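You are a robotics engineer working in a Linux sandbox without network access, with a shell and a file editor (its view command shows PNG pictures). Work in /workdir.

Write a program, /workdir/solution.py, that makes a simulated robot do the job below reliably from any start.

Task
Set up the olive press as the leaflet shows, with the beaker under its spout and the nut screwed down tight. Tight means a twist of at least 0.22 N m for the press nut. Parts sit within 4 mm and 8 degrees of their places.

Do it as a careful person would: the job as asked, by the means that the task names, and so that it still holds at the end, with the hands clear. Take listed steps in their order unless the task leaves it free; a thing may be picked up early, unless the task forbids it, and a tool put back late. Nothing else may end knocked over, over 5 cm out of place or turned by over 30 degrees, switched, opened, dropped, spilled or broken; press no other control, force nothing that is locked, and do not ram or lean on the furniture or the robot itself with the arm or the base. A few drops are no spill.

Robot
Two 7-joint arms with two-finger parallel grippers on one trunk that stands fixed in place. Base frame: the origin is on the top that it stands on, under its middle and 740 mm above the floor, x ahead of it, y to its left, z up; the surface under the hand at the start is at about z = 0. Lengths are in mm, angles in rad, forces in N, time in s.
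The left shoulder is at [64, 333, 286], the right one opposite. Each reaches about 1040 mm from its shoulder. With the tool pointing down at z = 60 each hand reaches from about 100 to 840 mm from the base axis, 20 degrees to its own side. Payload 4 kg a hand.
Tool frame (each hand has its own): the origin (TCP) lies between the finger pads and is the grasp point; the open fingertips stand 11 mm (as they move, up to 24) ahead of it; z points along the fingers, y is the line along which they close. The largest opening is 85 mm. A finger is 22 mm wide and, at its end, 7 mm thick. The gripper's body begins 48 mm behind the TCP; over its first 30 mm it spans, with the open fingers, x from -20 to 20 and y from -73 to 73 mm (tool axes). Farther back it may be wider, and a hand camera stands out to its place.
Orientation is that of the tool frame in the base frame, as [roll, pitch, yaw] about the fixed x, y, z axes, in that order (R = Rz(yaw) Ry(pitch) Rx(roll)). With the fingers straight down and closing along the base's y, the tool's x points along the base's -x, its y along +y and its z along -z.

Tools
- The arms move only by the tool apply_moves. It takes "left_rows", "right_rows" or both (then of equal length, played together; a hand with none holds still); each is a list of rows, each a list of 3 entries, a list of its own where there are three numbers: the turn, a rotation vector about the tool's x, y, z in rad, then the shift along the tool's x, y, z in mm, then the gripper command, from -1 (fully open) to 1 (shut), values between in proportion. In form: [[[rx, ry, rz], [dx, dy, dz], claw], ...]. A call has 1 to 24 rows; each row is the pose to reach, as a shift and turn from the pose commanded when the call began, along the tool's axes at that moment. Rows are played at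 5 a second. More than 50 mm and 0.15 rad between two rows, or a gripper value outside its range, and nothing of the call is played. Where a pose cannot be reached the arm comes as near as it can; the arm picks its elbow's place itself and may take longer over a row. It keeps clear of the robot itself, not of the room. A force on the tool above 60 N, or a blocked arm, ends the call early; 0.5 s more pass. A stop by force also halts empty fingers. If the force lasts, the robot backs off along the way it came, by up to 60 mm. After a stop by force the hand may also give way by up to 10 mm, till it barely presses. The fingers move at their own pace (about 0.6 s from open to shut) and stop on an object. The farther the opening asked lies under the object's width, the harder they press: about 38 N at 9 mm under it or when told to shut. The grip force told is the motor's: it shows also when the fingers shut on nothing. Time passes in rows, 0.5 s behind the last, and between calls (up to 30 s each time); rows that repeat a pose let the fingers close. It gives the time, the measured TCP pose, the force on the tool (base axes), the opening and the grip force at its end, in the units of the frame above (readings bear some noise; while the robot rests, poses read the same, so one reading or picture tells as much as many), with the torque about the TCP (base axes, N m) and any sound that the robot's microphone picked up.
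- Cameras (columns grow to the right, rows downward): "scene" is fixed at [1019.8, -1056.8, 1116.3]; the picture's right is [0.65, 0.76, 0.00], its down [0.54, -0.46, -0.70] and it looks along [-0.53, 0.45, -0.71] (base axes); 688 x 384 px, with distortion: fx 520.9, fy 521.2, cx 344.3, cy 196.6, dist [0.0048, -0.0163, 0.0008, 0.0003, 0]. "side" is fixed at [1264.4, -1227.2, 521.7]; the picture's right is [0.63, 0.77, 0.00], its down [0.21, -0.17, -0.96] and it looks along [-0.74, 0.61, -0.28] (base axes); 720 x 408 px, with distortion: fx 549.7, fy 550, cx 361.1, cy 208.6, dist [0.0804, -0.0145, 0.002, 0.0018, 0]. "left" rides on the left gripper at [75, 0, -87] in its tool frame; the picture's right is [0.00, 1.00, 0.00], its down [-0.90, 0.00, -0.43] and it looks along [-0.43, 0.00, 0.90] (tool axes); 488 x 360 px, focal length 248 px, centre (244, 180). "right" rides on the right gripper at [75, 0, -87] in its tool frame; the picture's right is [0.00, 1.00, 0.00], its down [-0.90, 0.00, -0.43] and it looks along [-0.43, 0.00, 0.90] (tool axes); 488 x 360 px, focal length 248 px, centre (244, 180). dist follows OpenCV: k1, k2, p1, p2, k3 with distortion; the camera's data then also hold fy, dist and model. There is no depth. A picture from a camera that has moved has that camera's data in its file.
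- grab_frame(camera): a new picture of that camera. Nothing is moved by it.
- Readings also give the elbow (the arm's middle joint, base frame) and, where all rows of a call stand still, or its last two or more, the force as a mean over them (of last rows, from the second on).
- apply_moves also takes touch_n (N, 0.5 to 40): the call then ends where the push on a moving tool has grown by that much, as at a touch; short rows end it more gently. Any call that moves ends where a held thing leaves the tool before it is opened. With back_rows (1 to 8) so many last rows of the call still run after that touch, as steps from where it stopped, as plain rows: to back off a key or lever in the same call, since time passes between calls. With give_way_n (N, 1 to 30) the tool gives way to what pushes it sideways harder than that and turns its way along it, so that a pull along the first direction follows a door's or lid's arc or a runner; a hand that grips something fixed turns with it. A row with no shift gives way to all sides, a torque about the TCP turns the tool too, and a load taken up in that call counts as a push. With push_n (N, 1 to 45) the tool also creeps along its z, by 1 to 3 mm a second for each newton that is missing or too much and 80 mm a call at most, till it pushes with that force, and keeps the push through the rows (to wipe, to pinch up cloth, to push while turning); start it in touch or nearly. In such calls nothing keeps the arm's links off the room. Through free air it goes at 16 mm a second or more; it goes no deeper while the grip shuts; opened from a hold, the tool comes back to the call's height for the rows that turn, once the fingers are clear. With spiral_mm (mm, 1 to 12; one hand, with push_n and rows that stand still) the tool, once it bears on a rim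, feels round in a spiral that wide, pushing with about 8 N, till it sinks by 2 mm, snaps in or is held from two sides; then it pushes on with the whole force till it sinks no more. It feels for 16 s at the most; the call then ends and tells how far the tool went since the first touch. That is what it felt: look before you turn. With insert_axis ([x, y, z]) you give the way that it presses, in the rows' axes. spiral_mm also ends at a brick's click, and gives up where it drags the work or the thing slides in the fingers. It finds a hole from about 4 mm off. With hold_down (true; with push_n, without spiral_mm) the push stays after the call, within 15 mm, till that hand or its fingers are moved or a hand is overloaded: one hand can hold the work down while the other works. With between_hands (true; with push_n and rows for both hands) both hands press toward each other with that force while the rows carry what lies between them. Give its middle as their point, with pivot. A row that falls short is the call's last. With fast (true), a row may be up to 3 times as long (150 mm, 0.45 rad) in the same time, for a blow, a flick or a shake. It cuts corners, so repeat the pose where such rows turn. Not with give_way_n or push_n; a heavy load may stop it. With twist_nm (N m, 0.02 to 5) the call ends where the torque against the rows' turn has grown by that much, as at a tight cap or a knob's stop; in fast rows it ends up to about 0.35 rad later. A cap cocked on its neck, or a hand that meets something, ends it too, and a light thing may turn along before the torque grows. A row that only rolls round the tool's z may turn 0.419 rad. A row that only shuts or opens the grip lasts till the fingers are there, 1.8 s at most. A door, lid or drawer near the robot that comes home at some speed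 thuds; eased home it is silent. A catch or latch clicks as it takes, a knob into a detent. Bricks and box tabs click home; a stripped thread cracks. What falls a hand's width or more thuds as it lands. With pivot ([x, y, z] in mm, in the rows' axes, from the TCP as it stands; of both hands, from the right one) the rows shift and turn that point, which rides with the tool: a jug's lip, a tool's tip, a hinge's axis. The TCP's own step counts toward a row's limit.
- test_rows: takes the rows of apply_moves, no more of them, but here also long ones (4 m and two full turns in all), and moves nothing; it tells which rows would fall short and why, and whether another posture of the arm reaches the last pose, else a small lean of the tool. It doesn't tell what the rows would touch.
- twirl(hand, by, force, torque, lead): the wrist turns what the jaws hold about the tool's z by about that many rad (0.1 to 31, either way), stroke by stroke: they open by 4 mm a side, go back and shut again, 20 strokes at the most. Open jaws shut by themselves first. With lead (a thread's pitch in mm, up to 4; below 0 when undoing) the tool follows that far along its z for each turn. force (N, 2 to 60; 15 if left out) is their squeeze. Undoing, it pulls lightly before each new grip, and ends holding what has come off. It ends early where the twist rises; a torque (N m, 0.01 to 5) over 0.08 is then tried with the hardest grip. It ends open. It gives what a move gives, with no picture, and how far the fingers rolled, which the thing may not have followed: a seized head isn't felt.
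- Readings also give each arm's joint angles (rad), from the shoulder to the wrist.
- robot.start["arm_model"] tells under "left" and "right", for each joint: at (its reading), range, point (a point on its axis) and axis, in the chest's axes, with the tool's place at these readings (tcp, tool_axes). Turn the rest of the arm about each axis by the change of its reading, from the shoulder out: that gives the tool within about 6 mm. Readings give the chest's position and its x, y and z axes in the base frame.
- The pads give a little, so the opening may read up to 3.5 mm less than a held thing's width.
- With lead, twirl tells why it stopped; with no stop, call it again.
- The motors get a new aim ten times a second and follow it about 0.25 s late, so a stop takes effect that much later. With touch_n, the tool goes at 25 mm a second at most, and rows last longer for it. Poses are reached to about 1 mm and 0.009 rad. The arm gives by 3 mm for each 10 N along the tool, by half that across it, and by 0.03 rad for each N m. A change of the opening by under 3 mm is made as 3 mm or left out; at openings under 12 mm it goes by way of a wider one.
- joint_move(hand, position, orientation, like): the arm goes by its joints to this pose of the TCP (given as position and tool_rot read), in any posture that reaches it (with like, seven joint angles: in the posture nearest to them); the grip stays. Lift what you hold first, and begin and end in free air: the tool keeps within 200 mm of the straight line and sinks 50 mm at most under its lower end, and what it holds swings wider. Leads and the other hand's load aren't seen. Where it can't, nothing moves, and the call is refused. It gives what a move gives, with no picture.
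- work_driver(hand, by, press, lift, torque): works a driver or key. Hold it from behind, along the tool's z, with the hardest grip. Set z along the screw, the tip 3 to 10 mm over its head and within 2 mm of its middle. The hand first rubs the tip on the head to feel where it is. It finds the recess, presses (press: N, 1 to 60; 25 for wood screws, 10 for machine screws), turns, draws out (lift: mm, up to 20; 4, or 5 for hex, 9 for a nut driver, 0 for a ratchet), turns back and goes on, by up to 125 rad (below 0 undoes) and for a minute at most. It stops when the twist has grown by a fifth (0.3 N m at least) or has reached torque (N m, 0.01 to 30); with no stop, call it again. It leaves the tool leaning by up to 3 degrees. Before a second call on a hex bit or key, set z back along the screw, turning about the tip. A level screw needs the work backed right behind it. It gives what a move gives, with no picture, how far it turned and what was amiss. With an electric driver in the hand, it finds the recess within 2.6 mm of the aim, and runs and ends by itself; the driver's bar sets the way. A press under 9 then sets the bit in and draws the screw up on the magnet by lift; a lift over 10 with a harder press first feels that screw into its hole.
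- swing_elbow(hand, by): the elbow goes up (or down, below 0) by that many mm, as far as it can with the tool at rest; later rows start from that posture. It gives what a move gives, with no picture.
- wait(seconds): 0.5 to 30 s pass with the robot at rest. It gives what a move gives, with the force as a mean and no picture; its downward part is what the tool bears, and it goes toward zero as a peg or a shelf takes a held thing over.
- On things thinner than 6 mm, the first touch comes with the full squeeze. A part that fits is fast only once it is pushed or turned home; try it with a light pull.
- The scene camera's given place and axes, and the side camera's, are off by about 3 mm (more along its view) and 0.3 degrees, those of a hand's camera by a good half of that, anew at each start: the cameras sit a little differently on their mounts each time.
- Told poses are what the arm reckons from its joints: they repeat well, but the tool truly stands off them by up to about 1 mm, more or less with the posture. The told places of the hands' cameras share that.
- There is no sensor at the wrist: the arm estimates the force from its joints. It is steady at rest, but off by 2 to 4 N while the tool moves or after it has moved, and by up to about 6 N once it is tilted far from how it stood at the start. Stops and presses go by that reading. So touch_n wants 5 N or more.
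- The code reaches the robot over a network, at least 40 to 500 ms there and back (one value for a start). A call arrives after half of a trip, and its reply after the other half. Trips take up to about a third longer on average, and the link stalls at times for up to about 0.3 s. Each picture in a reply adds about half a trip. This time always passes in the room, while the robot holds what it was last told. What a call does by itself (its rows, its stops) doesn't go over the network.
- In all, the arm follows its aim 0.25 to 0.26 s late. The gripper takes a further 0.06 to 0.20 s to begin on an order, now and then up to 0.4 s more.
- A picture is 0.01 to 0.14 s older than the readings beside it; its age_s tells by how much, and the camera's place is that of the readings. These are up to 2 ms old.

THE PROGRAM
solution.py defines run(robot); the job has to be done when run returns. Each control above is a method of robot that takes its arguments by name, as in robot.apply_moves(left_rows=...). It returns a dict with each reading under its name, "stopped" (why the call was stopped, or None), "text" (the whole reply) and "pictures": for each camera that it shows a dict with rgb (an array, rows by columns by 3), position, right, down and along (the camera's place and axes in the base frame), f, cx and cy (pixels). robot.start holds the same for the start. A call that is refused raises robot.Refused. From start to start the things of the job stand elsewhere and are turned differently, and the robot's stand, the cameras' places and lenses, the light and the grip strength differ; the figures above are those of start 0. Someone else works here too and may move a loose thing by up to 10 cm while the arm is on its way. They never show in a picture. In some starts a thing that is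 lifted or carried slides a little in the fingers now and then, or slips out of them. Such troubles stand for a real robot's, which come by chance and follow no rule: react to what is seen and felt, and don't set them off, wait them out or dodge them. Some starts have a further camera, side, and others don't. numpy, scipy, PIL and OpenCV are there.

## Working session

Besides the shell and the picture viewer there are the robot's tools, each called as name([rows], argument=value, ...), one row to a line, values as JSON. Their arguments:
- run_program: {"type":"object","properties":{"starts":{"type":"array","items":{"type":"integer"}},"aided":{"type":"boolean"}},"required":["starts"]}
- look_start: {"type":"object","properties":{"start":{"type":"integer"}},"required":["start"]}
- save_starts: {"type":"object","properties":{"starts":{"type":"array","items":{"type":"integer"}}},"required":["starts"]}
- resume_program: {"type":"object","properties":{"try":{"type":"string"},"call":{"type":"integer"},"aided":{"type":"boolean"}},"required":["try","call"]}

Start 0 reads:
clock: 0.0
left_position: [375.4, -23.4, 448.4]
left_tool_rot: [-3.14, 0.002, 3.141]
left_wrist_force: [0.0, 0.0, 0.0]
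left_moment: [0.0, 0.0, 0.0]
left_gripper_width: 85.3
left_grip_force: 0.0
left_joint angles: [0.881, 0.417, 0.084, 0.871, -0.035, 1.854, 2.327]
left_elbow: [173.1, 201.2, 670.0]
right_position: [386.6, -447.9, 445.5]
right_tool_rot: [-3.142, 0.002, 3.142]
right_wrist_force: [0.0, 0.0, 0.0]
right_moment: [0.0, 0.0, 0.0]
right_gripper_width: 85.3
right_grip_force: 0.1
right_joint angles: [0.693, 0.14, 1.251, 1.351, -0.136, 1.744, -2.609]
right_elbow: [115.8, -296.1, 702.1]
chest position: [-0.1, -0.0, 285.7]
chest axes: [[1.0, 0.0, 0.0], [0.0, 1.0, 0.0], [0.0, 0.0, 1.0]]
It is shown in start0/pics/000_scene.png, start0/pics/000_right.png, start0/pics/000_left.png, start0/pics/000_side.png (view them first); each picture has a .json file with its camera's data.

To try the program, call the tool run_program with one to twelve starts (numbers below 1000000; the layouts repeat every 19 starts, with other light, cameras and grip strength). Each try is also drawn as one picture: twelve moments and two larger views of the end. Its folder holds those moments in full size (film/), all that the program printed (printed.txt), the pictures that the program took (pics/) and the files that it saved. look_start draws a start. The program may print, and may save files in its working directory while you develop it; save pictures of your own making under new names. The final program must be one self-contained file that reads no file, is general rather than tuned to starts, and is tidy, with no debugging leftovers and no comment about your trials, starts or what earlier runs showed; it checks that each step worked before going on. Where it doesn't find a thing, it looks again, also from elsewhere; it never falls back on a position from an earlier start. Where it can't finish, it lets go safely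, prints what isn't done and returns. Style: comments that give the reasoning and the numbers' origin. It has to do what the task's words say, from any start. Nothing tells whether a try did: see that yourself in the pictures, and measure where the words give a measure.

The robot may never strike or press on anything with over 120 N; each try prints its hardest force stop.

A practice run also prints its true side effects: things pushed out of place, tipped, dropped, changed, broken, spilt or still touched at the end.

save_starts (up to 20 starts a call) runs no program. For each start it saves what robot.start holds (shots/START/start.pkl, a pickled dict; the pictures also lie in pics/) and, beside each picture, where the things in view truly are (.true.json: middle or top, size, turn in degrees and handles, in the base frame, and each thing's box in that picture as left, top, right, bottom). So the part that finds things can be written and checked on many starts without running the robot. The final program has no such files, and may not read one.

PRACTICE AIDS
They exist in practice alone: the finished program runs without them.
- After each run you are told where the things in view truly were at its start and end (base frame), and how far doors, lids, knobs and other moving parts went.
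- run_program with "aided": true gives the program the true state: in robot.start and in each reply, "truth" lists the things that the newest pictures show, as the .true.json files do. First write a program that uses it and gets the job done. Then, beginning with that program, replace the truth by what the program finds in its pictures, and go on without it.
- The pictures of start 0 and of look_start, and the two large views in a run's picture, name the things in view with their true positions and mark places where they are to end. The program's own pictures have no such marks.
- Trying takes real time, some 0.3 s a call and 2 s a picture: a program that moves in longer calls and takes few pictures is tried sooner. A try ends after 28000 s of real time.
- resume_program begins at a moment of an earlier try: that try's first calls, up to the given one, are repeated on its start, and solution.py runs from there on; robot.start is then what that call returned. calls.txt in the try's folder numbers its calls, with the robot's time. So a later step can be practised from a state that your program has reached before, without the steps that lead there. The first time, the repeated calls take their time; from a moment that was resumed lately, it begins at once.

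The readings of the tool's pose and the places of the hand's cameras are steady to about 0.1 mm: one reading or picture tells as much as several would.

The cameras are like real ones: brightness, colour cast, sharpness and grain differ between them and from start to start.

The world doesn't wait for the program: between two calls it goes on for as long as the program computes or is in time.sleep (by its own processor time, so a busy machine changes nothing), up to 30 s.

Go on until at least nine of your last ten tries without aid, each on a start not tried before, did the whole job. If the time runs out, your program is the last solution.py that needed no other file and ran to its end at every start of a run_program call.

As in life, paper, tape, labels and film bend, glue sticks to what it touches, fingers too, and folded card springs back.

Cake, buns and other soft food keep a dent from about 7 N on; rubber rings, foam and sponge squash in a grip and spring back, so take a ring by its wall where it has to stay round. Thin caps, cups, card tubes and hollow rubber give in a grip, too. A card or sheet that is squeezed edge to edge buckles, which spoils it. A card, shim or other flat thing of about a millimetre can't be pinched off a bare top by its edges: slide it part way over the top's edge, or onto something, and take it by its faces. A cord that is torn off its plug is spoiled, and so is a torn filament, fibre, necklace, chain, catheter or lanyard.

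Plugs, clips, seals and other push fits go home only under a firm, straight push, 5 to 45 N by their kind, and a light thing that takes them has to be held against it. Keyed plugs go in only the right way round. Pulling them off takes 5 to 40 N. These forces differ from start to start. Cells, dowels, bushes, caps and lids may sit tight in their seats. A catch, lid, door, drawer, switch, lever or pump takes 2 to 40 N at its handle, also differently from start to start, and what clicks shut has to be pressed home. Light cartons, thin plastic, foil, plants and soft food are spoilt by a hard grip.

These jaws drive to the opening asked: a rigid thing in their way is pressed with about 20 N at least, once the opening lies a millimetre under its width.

```bash
cd /workdir; ls -laR . | head -60; nproc; python3 -V
```

```text
.:
total 16
drwxr-xr-x  4 agent agent 4096 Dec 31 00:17 .
drwxr-xr-x 22 root  root  4096 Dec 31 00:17 ..
drwxr-xr-x  2 agent agent 4096 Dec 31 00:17 pics
drwxr-xr-x  3 agent agent 4096 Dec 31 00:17 start0

./pics:
total 8
drwxr-xr-x 2 agent agent 4096 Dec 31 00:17 .
drwxr-xr-x 4 agent agent 4096 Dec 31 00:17 ..

./start0:
total 12
drwxr-xr-x 3 agent agent 4096 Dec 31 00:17 .
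drwxr-xr-x 4 agent agent 4096 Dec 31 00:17 ..
drwxr-xr-x 2 agent agent 4096 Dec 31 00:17 pics

./start0/pics:
total 1356
drwxr-xr-x 2 agent agent   4096 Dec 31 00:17 .
drwxr-xr-x 3 agent agent   4096 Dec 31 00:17 ..
-rw-r--r-- 1 agent agent    193 Jan  1  1970 000_left.json
-rw-r--r-- 1 agent agent 231631 Jan  1  1970 000_left.png
-rw-r--r-- 1 agent agent    193 Jan  1  1970 000_right.json
-rw-r--r-- 1 agent agent 251685 Jan  1  1970 000_right.png
-rw-r--r-- 1 agent agent    275 Jan  1  1970 000_scene.json
-rw-r--r-- 1 agent agent 431885 Jan  1  1970 000_scene.png
-rw-r--r-- 1 agent agent    273 Jan  1  1970 000_side.json
-rw-r--r-- 1 agent agent 439846 Jan  1  1970 000_side.png
2
Python 3.13.15
```

View /workdir/start0/pics/000_scene.png

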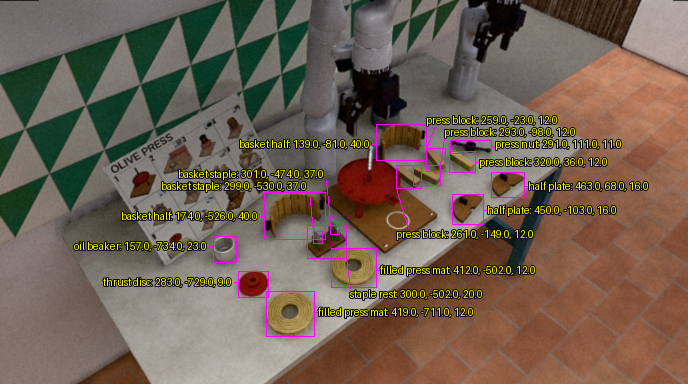

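View /workdir/start0/pics/000_right.png

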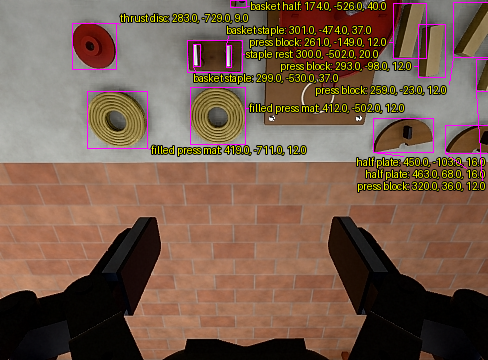

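View /workdir/start0/pics/000_left.png

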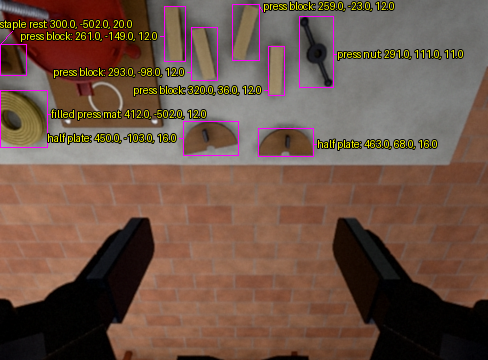

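View /workdir/start0/pics/000_side.png

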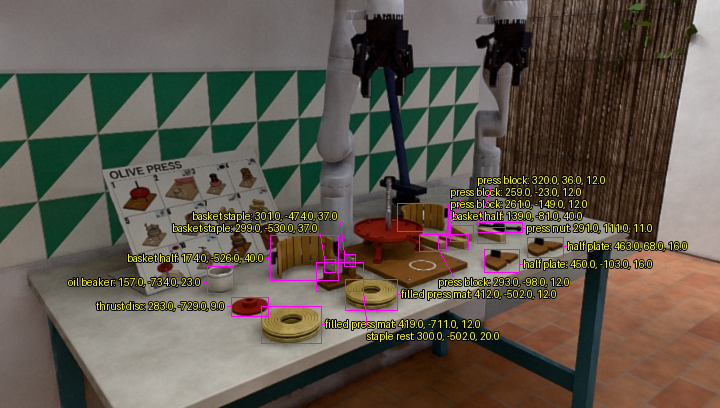

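save_starts(starts=[0,1,2,3,4,5,6,7,8,9,10,11,12,13,14,15,16,17,18])

```text
shots/0: start.pkl, pics/000_scene.true.json, pics/000_right.true.json, pics/000_left.true.json, pics/000_side.true.json
shots/1: start.pkl, pics/000_scene.true.json, pics/000_right.true.json, pics/000_left.true.json, pics/000_side.true.json
shots/2: start.pkl, pics/000_scene.true.json, pics/000_right.true.json, pics/000_left.true.json, pics/000_side.true.json
shots/3: start.pkl, pics/000_scene.true.json, pics/000_right.true.json, pics/000_left.true.json, pics/000_side.true.json
shots/4: start.pkl, pics/000_scene.true.json, pics/000_right.true.json, pics/000_left.true.json, pics/000_side.true.json
shots/5: start.pkl, pics/000_scene.true.json, pics/000_right.true.json, pics/000_left.true.json, pics/000_side.true.json
shots/6: start.pkl, pics/000_scene.true.json, pics/000_right.true.json, pics/000_left.true.json, pics/000_side.true.json
shots/7: start.pkl, pics/000_scene.true.json, pics/000_right.true.json, pics/000_left.true.json, pics/000_side.true.json
shots/8: start.pkl, pics/000_scene.true.json, pics/000_right.true.json, pics/000_left.true.json, pics/000_side.true.json
shots/9: start.pkl, pics/000_scene.true.json, pics/000_right.true.json, pics/000_left.true.json, pics/000_side.true.json
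shots/10: start.pkl, pics/000_scene.true.json, pics/000_right.true.json, pics/000_left.true.json, pics/000_side.true.json
shots/11: start.pkl, pics/000_scene.true.json, pics/000_right.true.json, pics/000_left.true.json, pics/000_side.true.json
shots/12: start.pkl, pics/000_scene.true.json, pics/000_right.true.json, pics/000_left.true.json, pics/000_side.true.json
shots/13: start.pkl, pics/000_scene.true.json, pics/000_right.true.json, pics/000_left.true.json, pics/000_side.true.json
shots/14: start.pkl, pics/000_scene.true.json, pics/000_right.true.json, pics/000_left.true.json, pics/000_side.true.json
shots/15: start.pkl, pics/000_scene.true.json, pics/000_right.true.json, pics/000_left.true.json, pics/000_side.true.json
shots/16: start.pkl, pics/000_scene.true.json, pics/000_right.true.json, pics/000_left.true.json, pics/000_side.true.json
shots/17: start.pkl, pics/000_scene.true.json, pics/000_right.true.json, pics/000_left.true.json, pics/000_side.true.json
shots/18: start.pkl, pics/000_scene.true.json, pics/000_right.true.json, pics/000_left.true.json, pics/000_side.true.json
```

```bash
cd /workdir; cat start0/pics/*.json; ls -R shots | head -40; pip list 2>/dev/null; free -g
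```

```text
{"position": [300.1, -23.3, 536.5], "right": [-0.0015, 1.0, -0.001], "down": [0.9018, 0.0018, 0.4322], "along": [0.4322, -0.0002, -0.9018], "f": 248.5, "cx": 244.0, "cy": 180.0, "age_s": 0.023}{"position": [310.5, -448.2, 532.1], "right": [-0.0011, 1.0, 0.0002], "down": [0.9017, 0.0009, 0.4323], "along": [0.4323, 0.0007, -0.9017], "f": 248.5, "cx": 244.0, "cy": 180.0, "age_s": 0.022}{"position": [1019.8, -1056.8, 1116.3], "right": [0.6476, 0.762, 0.0], "down": [0.5444, -0.4627, -0.6996], "along": [-0.5331, 0.4531, -0.7145], "f": 520.9, "cx": 344.3, "cy": 196.6, "fy": 521.2, "dist": [0.0048, -0.0163, 0.0008, 0.0003, 0], "model": "radial", "age_s": 0.014}{"position": [1264.4, -1227.2, 521.7], "right": [0.6337, 0.7736, 0.0], "down": [0.2128, -0.1743, -0.9614], "along": [-0.7438, 0.6092, -0.275], "f": 549.7, "cx": 361.1, "cy": 208.6, "fy": 550.0, "dist": [0.0804, -0.0145, 0.002, 0.0018, 0], "model": "radial", "age_s": 0.029}shots:
0
1
10
11
12
13
14
15
16
17
18
2
3
4
5
6
7
8
9

shots/0:
pics
start.pkl

shots/0/pics:
000_left.json
000_left.png
000_left.true.json
000_right.json
000_right.png
000_right.true.json
000_scene.json
000_scene.png
000_scene.true.json
000_side.json
000_side.png
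000_side.true.json

shots/1:
               total        used        free      shared  buff/cache   available
Mem:               3           0           3           0           0           3
Swap:              0           0           0
```

```bash
cd /workdir; cat shots/0/pics/000_scene.true.json; echo; python3 -c "
import pickle
d=pickle.load(open('shots/0/start.pkl','rb'))
for k,v in d.items():
    if k=='pictures':
        for c,p in v.items(): print(c,{a:(b if a!='rgb' else b.shape) for a,b in p.items()})
    else: print(k,repr(v))
"; python3 -c "
import numpy,scipy,cv2,PIL;print(numpy.__version__,scipy.__version__,cv2.__version__,PIL.__version__)
import importlib
for m in 'matplotlib numba torch sklearn skimage mujoco'.split():
    try: importlib.import_module(m);print(m)
    except Exception as e: print('no',m)
"; which gcc cc
```

```text
{"time_s": 0.0, "things": [{"name": "oil beaker", "centre": [157.0, -734.0, 23.0], "size": [56.0, 56.0, 46.0], "yaw": 96.0, "tilt": 0, "foot_top_z": [0.0, 46.0], "box": [213, 236, 236, 262]}, {"name": "filled press mat", "centre": [412.0, -502.0, 12.0], "size": [114.0, 114.0, 23.0], "yaw": 94.0, "tilt": 0, "foot_top_z": [0.0, 23.0], "box": [331, 248, 376, 287]}, {"name": "filled press mat", "centre": [419.0, -711.0, 12.0], "size": [114.0, 114.0, 23.0], "yaw": 91.0, "tilt": 0, "foot_top_z": [0.0, 23.0], "box": [266, 291, 314, 336]}, {"name": "basket half", "centre": [174.0, -526.0, 40.0], "size": [179.0, 69.0, 80.0], "yaw": 78.0, "tilt": 0, "foot_top_z": [0.0, 80.0], "box": [264, 192, 325, 239]}, {"name": "basket staple", "centre": [299.0, -530.0, 37.0], "size": [8.0, 34.0, 46.0], "yaw": 88.0, "tilt": 0, "foot_top_z": [14.0, 60.0], "box": [313, 231, 322, 243]}, {"name": "half plate", "centre": [450.0, -103.0, 16.0], "size": [122.0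, 59.0, 32.0], "yaw": 102.0, "tilt": 0, "foot_top_z": [0.0, 32.0], "box": [452, 194, 483, 224]}, {"name": "basket half", "centre": [139.0, -81.0, 40.0], "size": [179.0, 69.0, 80.0], "yaw": 78.0, "tilt": 0, "foot_top_z": [0.0, 80.0], "box": [376, 124, 426, 160]}, {"name": "basket staple", "centre": [301.0, -474.0, 37.0], "size": [8.0, 34.0, 46.0], "yaw": 88.0, "tilt": 0, "foot_top_z": [14.0, 60.0], "box": [330, 221, 339, 234]}, {"name": "half plate", "centre": [463.0, 68.0, 16.0], "size": [122.0, 59.0, 32.0], "yaw": 90.0, "tilt": 0, "foot_top_z": [0.0, 32.0], "box": [491, 172, 524, 197]}, {"name": "press block", "centre": [261.0, -149.0, 12.0], "size": [24.0, 84.0, 24.0], "yaw": 90.0, "tilt": 0, "foot_top_z": [0.0, 24.0], "box": [396, 165, 421, 188]}, {"name": "press block", "centre": [293.0, -98.0, 12.0], "size": [24.0, 84.0, 24.0], "yaw": 101.0, "tilt": 0, "foot_top_z": [0.0, 24.0], "box": [413, 165, 440, 185]}, {"name": "press block", "centre": [259.0, -23.0, 12.0], "size": [24.0, 84.0, 24.0], "yaw": 72.0, "tilt": 0, "foot_top_z": [0.0, 24.0], "box": [426, 148, 445, 171]}, {"name": "press block", "centre": [320.0, 36.0, 12.0], "size": [24.0, 84.0, 24.0], "yaw": 90.0, "tilt": 0, "foot_top_z": [0.0, 24.0], "box": [449, 151, 475, 172]}, {"name": "thrust disc", "centre": [283.0, -729.0, 9.0], "size": [76.0, 76.0, 18.0], "yaw": 103.0, "tilt": 0, "foot_top_z": [0.0, 18.0], "box": [238, 271, 268, 297]}, {"name": "press nut", "centre": [291.0, 111.0, 11.0], "size": [132.0, 34.0, 22.0], "yaw": -150.0, "tilt": 0, "foot_top_z": [0.0, 22.0], "box": [450, 140, 491, 153]}, {"name": "staple rest", "centre": [300.0, -502.0, 20.0], "size": [100.0, 52.0, 40.0], "yaw": 88.0, "tilt": 0, "foot_top_z": [0.0, 40.0], "box": [307, 225, 346, 258]}]}
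stopped None
text 'clock: 0.0\nleft_position: [375.4, -23.4, 448.4]\nleft_tool_rot: [-3.14, 0.002, 3.141]\nleft_wrist_force: [0.0, 0.0, 0.0]\nleft_moment: [0.0, 0.0, 0.0]\nleft_gripper_width: 85.3\nleft_grip_force: 0.0\nleft_joint angles: [0.881, 0.417, 0.084, 0.871, -0.035, 1.854, 2.327]\nleft_elbow: [173.1, 201.2, 670.0]\nright_position: [386.6, -447.9, 445.5]\nright_tool_rot: [-3.142, 0.002, 3.142]\nright_wrist_force: [0.0, 0.0, 0.0]\nright_moment: [0.0, 0.0, 0.0]\nright_gripper_width: 85.3\nright_grip_force: 0.1\nright_joint angles: [0.693, 0.14, 1.251, 1.351, -0.136, 1.744, -2.609]\nright_elbow: [115.8, -296.1, 702.1]\nchest position: [-0.1, -0.0, 285.7]\nchest axes: [[1.0, 0.0, 0.0], [0.0, 1.0, 0.0], [0.0, 0.0, 1.0]]'
clock 0.0
left_position [375.4, -23.4, 448.4]
left_tool_rot [-3.14, 0.002, 3.141]
left_wrist_force [0.0, 0.0, 0.0]
left_moment [0.0, 0.0, 0.0]
left_gripper_width 85.3
left_grip_force 0.0
left_joint angles [0.881, 0.417, 0.084, 0.871, -0.035, 1.854, 2.327]
left_elbow [173.1, 201.2, 670.0]
right_position [386.6, -447.9, 445.5]
right_tool_rot [-3.142, 0.002, 3.142]
right_wrist_force [0.0, 0.0, 0.0]
right_moment [0.0, 0.0, 0.0]
right_gripper_width 85.3
right_grip_force 0.1
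right_joint angles [0.693, 0.14, 1.251, 1.351, -0.136, 1.744, -2.609]
right_elbow [115.8, -296.1, 702.1]
chest position [-0.1, -0.0, 285.7]
chest axes [[1.0, 0.0, 0.0], [0.0, 1.0, 0.0], [0.0, 0.0, 1.0]]
scene {'position': array([ 1019.8, -1056.8,  1116.3]), 'right': array([0.6476, 0.762 , 0.    ]), 'down': array([ 0.5444, -0.4627, -0.6996]), 'along': array([-0.5331,  0.4531, -0.7145]), 'f': 520.9, 'cx': 344.3, 'cy': 196.6, 'fy': 521.2, 'dist': array([ 0.0048, -0.0163,  0.0008,  0.0003,  0.    ]), 'model': 'radial', 'age_s': 0.014, 'rgb': (384, 688, 3)}
right {'position': array([ 310.5, -448.2,  532.1]), 'right': array([-1.1e-03,  1.0e+00,  2.0e-04]), 'down': array([9.017e-01, 9.000e-04, 4.323e-01]), 'along': array([ 4.323e-01,  7.000e-04, -9.017e-01]), 'f': 248.5, 'cx': 244.0, 'cy': 180.0, 'age_s': 0.022, 'rgb': (360, 488, 3)}
left {'position': array([300.1, -23.3, 536.5]), 'right': array([-0.0015,  1.    , -0.001 ]), 'down': array([0.9018, 0.0018, 0.4322]), 'along': array([ 4.322e-01, -2.000e-04, -9.018e-01]), 'f': 248.5, 'cx': 244.0, 'cy': 180.0, 'age_s': 0.023, 'rgb': (360, 488, 3)}
side {'position': array([ 1264.4, -1227.2,   521.7]), 'right': array([0.6337, 0.7736, 0.    ]), 'down': array([ 0.2128, -0.1743, -0.9614]), 'along': array([-0.7438,  0.6092, -0.275 ]), 'f': 549.7, 'cx': 361.1, 'cy': 208.6, 'fy': 550.0, 'dist': array([ 0.0804, -0.0145,  0.002 ,  0.0018,  0.    ]), 'model': 'radial', 'age_s': 0.029, 'rgb': (408, 720, 3)}
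arm_model {'left': {'at': [0.88174, 0.41766, 0.0836, 0.8704, -0.0356, 1.85284, 2.32635], 'range': [[-3.05433, 3.05433], [-2.19911, 2.19911], [-3.05433, 3.05433], [0.03491, 2.53073], [-3.05433, 3.05433], [-2.04204, 2.04204], [-3.05433, 3.05433]], 'point': [[60.0, 330.0, -128.3], [64.1, 333.4, 0.0], [123.3, 271.6, 192.3], [173.0, 201.3, 384.4], [305.6, 51.3, 442.6], [375.2, -22.8, 472.2], [375.3, -23.2, 304.8]], 'axis': [[0.0, 0.0, -1.0], [0.7718, 0.6358, 0.0], [0.2579, -0.3131, 0.914], [0.7206, 0.6926, 0.0339], [0.6583, -0.6987, 0.2801], [0.7279, 0.6857, -0.0003], [0.001, -0.0015, -1.0]], 'slides': [False, False, False, False, False, False, False], 'tcp': [375.4, -23.4, 162.7], 'tool_axes': [[-1.0, 0.0, -0.001], [0.0, 1.0, -0.0015], [0.001, -0.0015, -1.0]]}, 'right': {'at': [0.6922, 0.14032, 1.25175, 1.35106, -0.13561, 1.74358, -2.60857], 'range': [[-3.05433, 3.05433], [-2.19911, 2.19911], [-3.05433, 3.05433], [0.03491, 2.53073], [-3.05433, 3.05433], [-2.04204, 2.04204], [-3.05433, 3.05433]], 'point': [[60.0, -330.0, -128.3], [63.4, -334.1, 0.0], [90.1, -320.3, 208.4], [116.1, -296.1, 415.8], [296.3, -395.1, 451.0], [386.2, -448.0, 469.3], [386.5, -447.9, 301.9]], 'axis': [[0.0, 0.0, 1.0], [-0.6382, 0.7699, 0.0], [-0.1076, -0.0892, -0.9902], [0.5237, 0.8415, -0.1327], [-0.8482, 0.5006, -0.173], [0.5082, 0.8613, 0.0004], [-0.0011, 0.0002, 1.0]], 'slides': [False, False, False, False, False, False, False], 'tcp': [386.6, -447.9, 159.8], 'tool_axes': [[-1.0, 0.0001, -0.0011], [0.0001, 1.0, -0.0002], [0.0011, -0.0002, -1.0]]}}
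2.3.5 1.16.1 4.12.0 12.3.0
no matplotlib
no numba
no torch
no sklearn
no skimage
mujocowhich: no gcc in (/usr/local/sbin:/usr/local/bin:/usr/sbin:/usr/bin:/sbin:/bin)
which: no cc in (/usr/local/sbin:/usr/local/bin:/usr/sbin:/usr/bin:/sbin:/bin)
```

```bash
cd /workdir; mkdir -p v; python3 -c "
import cv2,numpy as np
ims=[cv2.imread(f'shots/{i}/pics/000_scene.png') for i in range(19)]
print([i.shape for i in ims])
ims=[cv2.resize(i,(688,384)) for i in ims]
ims.append(ims[0]*0)
cv2.imwrite('v/a.png',np.vstack([np.hstack(ims[i*3:i*3+3]) for i in range(3)]))
cv2.imwrite('v/b.png',np.vstack([np.hstack(ims[9+i*3:9+i*3+3]) for i in range(3)]))
"
```

```text
[(384, 688, 3), (384, 688, 3), (384, 688, 3), (384, 688, 3), (384, 688, 3), (384, 688, 3), (384, 688, 3), (384, 688, 3), (384, 688, 3), (384, 688, 3), (384, 688, 3), (384, 688, 3), (384, 688, 3), (384, 688, 3), (384, 688, 3), (384, 688, 3), (384, 688, 3), (384, 688, 3), (384, 688, 3)]
```

View /workdir/v/a.png

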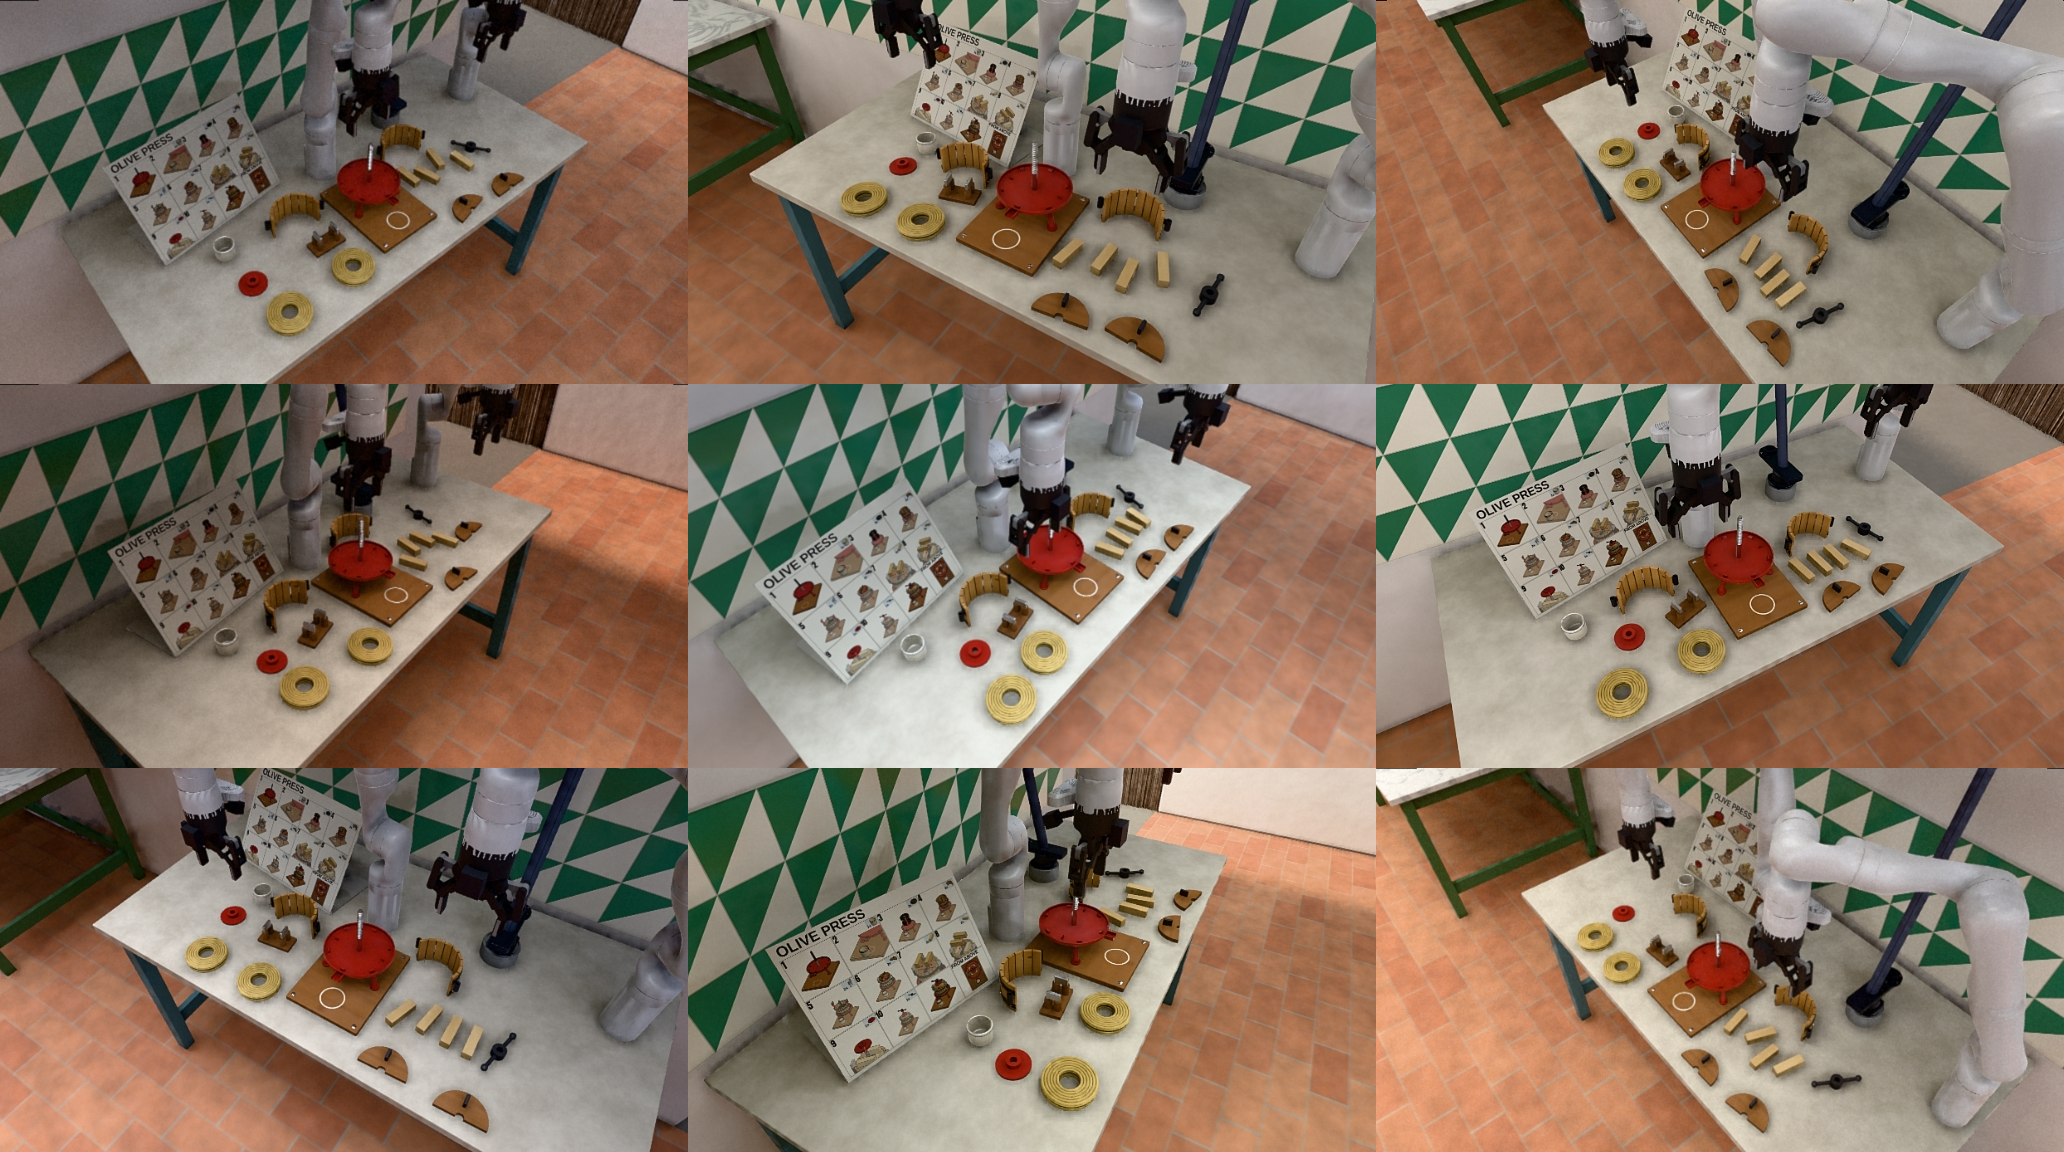

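View /workdir/v/b.png

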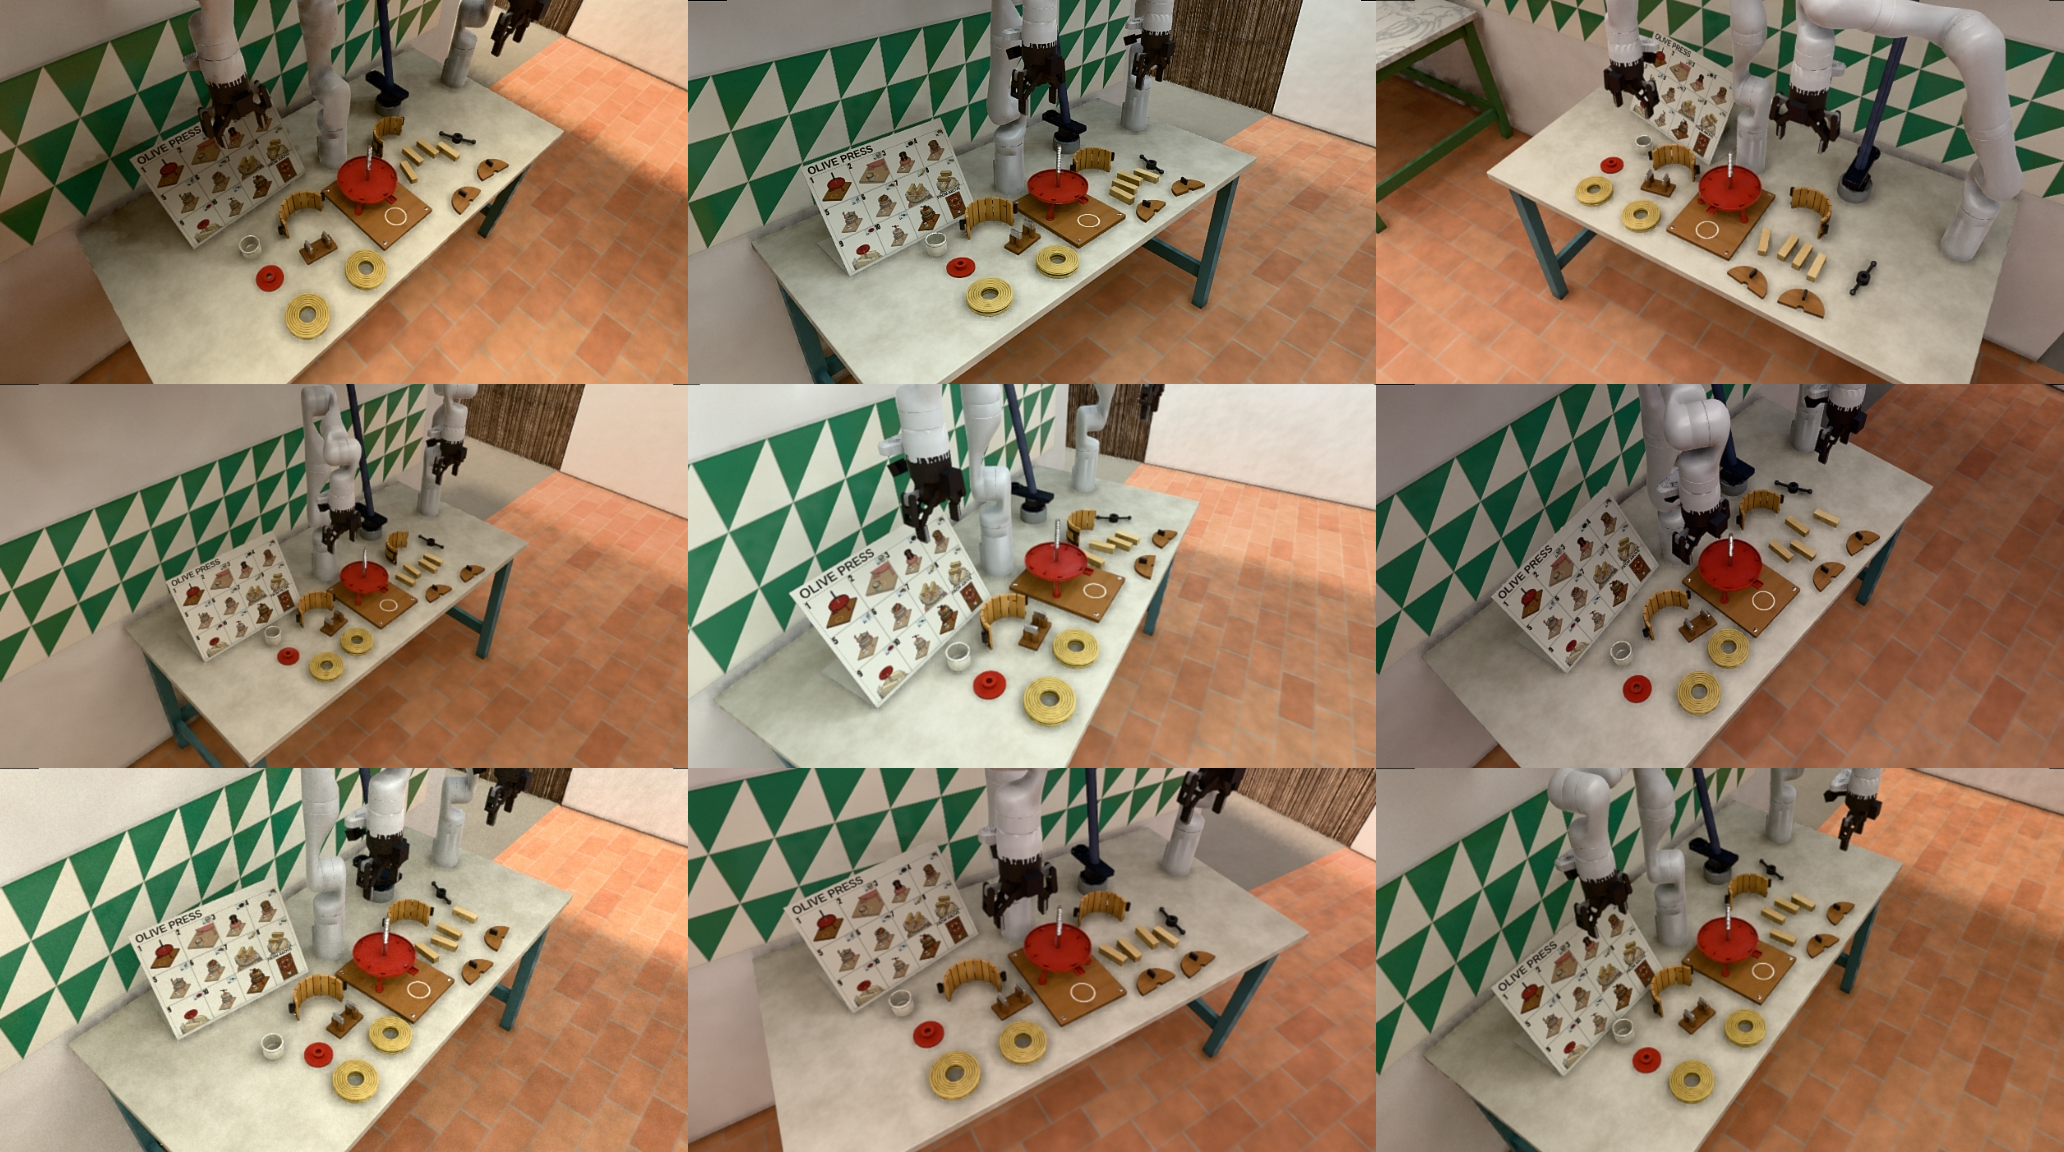

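```bash
cd /workdir; mkdir -p dev; cat > dev/stats.py <<'E'
import json,pickle,glob,numpy as np,collections
D=collections.defaultdict(list)
for s in range(19):
    T={}
    for f in glob.glob(f'shots/{s}/pics/*.true.json'):
        for t in json.load(open(f))['things']:
            T[(t['name'],tuple(t['centre']))]=t
    d=pickle.load(open(f'shots/{s}/start.pkl','rb'))
    print(s,len(T),d['left_position'],d['left_tool_rot'],d['right_position'],d['right_tool_rot'],list(d['pictures']),d['chest position'],d['pictures']['left']['f'],d['pictures']['right']['f'])
    by=collections.defaultdict(list)
    for t in T.values(): by[t['name']].append(t)
    for n,l in by.items():
        l.sort(key=lambda t:t['centre'][1])
        for i,t in enumerate(l): D[(n,i)].append(t['centre']+[t['yaw']]+t['size'])
for k,v in sorted(D.items()):
    v=np.array(v);print(k,len(v),v.min(0),v.max(0))
E
python3 dev/stats.py
python3 -c "
import cv2
a=cv2.imread('shots/0/pics/000_scene.png');b=cv2.imread('shots/0/pics/000_side.png')
cv2.imwrite('v/a.png',cv2.resize(a[70:350,80:540],None,fx=4,fy=4,interpolation=cv2.INTER_CUBIC))
cv2.imwrite('v/b.png',cv2.resize(b[130:350,80:580],None,fx=4,fy=4,interpolation=cv2.INTER_CUBIC))
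"
```

```text
0 16 [375.4, -23.4, 448.4] [-3.14, 0.002, 3.141] [386.6, -447.9, 445.5] [-3.142, 0.002, 3.142] ['scene', 'right', 'left', 'side'] [-0.1, -0.0, 285.7] 248.5 248.5
1 16 [459.6, -8.9, 386.3] [-3.14, 0.0, -3.142] [373.4, -503.9, 416.4] [-3.141, 0.0, 3.14] ['scene', 'right', 'left', 'side'] [0.1, -0.2, 285.9] 248.5 248.5
2 16 [370.4, -65.9, 428.7] [3.14, 0.0, 3.142] [417.2, -512.7, 354.9] [-3.141, 0.0, -3.14] ['scene', 'right', 'left', 'side'] [-0.0, -0.2, 285.8] 248.5 248.5
3 16 [455.2, -63.5, 402.4] [3.142, 0.0, -3.142] [395.6, -490.6, 415.7] [3.14, 0.005, 3.141] ['scene', 'right', 'left', 'side'] [-0.2, 0.1, 285.7] 248.5 248.5
4 16 [452.9, -81.6, 369.2] [-3.142, 0.0, -3.14] [371.3, -491.6, 338.8] [-3.141, -0.002, -3.138] ['scene', 'right', 'left', 'side'] [0.1, -0.0, 285.8] 248.5 248.5
5 16 [374.1, -43.6, 447.9] [3.141, 0.0, 3.141] [404.6, -479.3, 404.1] [-3.142, 0.002, -3.141] ['scene', 'right', 'left', 'side'] [0.0, 0.1, 285.8] 248.5 248.5
6 16 [375.3, -27.7, 447.8] [-3.142, 0.0, -3.141] [402.8, -557.6, 341.3] [3.142, 0.0, -3.142] ['scene', 'right', 'left', 'side'] [0.1, 0.0, 285.7] 248.5 248.5
7 16 [370.5, -65.1, 412.4] [-3.141, 0.0, -3.141] [352.5, -502.7, 343.4] [3.141, -0.002, 3.141] ['scene', 'right', 'left', 'side'] [0.0, 0.0, 285.9] 248.5 248.5
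8 16 [375.9, -16.6, 439.9] [-3.14, 0.0, -3.14] [339.2, -527.4, 376.1] [3.14, 0.002, -3.14] ['scene', 'right', 'left', 'side'] [0.1, -0.2, 286.0] 248.5 248.5
9 16 [375.8, -26.4, 447.9] [-3.142, 0.002, -3.141] [163.7, -657.3, 402.9] [3.142, 0.0, -3.138] ['scene', 'right', 'left', 'side'] [-0.2, -0.1, 285.9] 248.5 248.5
10 16 [369.9, -71.4, 380.2] [3.142, 0.002, -3.14] [364.2, -497.9, 438.0] [-3.142, 0.0, -3.14] ['scene', 'right', 'left', 'side'] [0.3, 0.1, 285.7] 248.5 248.5
11 16 [371.2, -58.7, 448.3] [-3.14, -0.002, -3.142] [393.1, -491.9, 382.1] [3.141, 0.0, -3.142] ['scene', 'right', 'left', 'side'] [-0.2, -0.0, 285.8] 248.5 248.5
12 16 [374.2, -37.2, 448.6] [-3.14, 0.002, -3.142] [327.6, -495.1, 373.0] [-3.141, 0.0, -3.14] ['scene', 'right', 'left', 'side'] [0.1, -0.0, 285.6] 248.5 248.5
13 16 [373.6, -40.0, 445.9] [3.138, -0.002, 3.142] [169.2, -662.7, 361.3] [-3.141, 0.0, -3.141] ['scene', 'right', 'left', 'side'] [-0.1, 0.1, 285.8] 248.5 248.5
14 16 [370.1, -67.5, 427.6] [3.14, 0.0, -3.139] [339.2, -505.2, 444.5] [3.142, 0.0, -3.14] ['scene', 'right', 'left', 'side'] [-0.1, 0.0, 285.9] 248.5 248.5
15 16 [376.2, -15.2, 448.0] [-3.142, 0.0, 3.142] [319.5, -439.7, 429.7] [3.141, 0.0, 3.142] ['scene', 'right', 'left', 'side'] [-0.1, -0.2, 285.9] 248.5 248.5
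16 16 [373.8, -43.9, 448.8] [-3.14, 0.002, -3.14] [362.7, -470.3, 344.2] [3.141, 0.002, -3.14] ['scene', 'right', 'left', 'side'] [0.2, 0.0, 285.6] 248.5 248.5
17 16 [459.2, -25.4, 362.4] [-3.14, 0.0, -3.14] [170.9, -663.0, 403.8] [-3.14, -0.002, 3.141] ['scene', 'right', 'left', 'side'] [0.0, -0.0, 285.9] 248.5 248.5
18 16 [376.2, -11.5, 448.7] [-3.141, 0.002, -3.14] [310.0, -446.1, 429.2] [3.141, 0.0, -3.141] ['scene', 'right', 'left', 'side'] [-0.1, -0.0, 285.8] 248.5 248.5
('basket half', 0) 19 [ 142. -599.   40.   71.  179.   69.   80.] [ 216. -515.   40.   98.  179.   69.   80.]
('basket half', 1) 19 [  86. -171.   40.   59.  179.   69.   80.] [219. -35.  40. 113. 179.  69.  80.]
('basket staple', 0) 19 [ 278. -620.   37.   78.    8.   34.   46.] [ 314. -504.   37.  107.    8.   34.   46.]
('basket staple', 1) 19 [ 280. -564.   37.   78.    8.   34.   46.] [ 312. -448.   37.  107.    8.   34.   46.]
('filled press mat', 0) 19 [ 397. -736.   12.   80.  114.  114.   23.] [ 443. -628.   12.  118.  114.  114.   23.]
('filled press mat', 1) 19 [ 395. -573.   12.   80.  114.  114.   23.] [ 443. -479.   12.  106.  114.  114.   23.]
('half plate', 0) 19 [ 423. -160.   16.   73.  122.   59.   32.] [466. -93.  16. 102. 122.  59.  32.]
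('half plate', 1) 19 [352.  13.  16.  75. 122.  59.  32.] [464. 127.  16. 112. 122.  59.  32.]
('leaflet', 0) 3 [ -42. -674.  133.   88.  420.  193.  265.] [  35. -651.  133.   92.  420.  193.  265.]
('oil beaker', 0) 19 [  65. -757.   23.   64.   56.   56.   46.] [ 219. -669.   23.  108.   56.   56.   46.]
('press block', 0) 19 [ 261. -203.   12.   70.   24.   84.   24.] [ 353. -118.   12.  112.   24.   84.   24.]
('press block', 1) 19 [ 237. -127.   12.   68.   24.   84.   24.] [349. -64.  12. 101.  24.  84.  24.]
('press block', 2) 19 [248. -71.  12.  72.  24.  84.  24.] [347.  -7.  12. 101.  24.  84.  24.]
('press block', 3) 19 [269. -15.  12.  76.  24.  84.  24.] [359.  84.  12. 113.  24.  84.  24.]
('press nut', 0) 19 [ 147.   42.   11. -178.  132.   34.   22.] [301. 148.  11. 172. 132.  34.  22.]
('staple rest', 0) 16 [ 283. -565.   20.   78.  100.   52.   40.] [ 313. -476.   20.  107.  100.   52.   40.]
('thrust disc', 0) 19 [ 269. -778.    9.   70.   76.   76.   18.] [ 304. -636.    9.  105.   76.   76.   18.]
```

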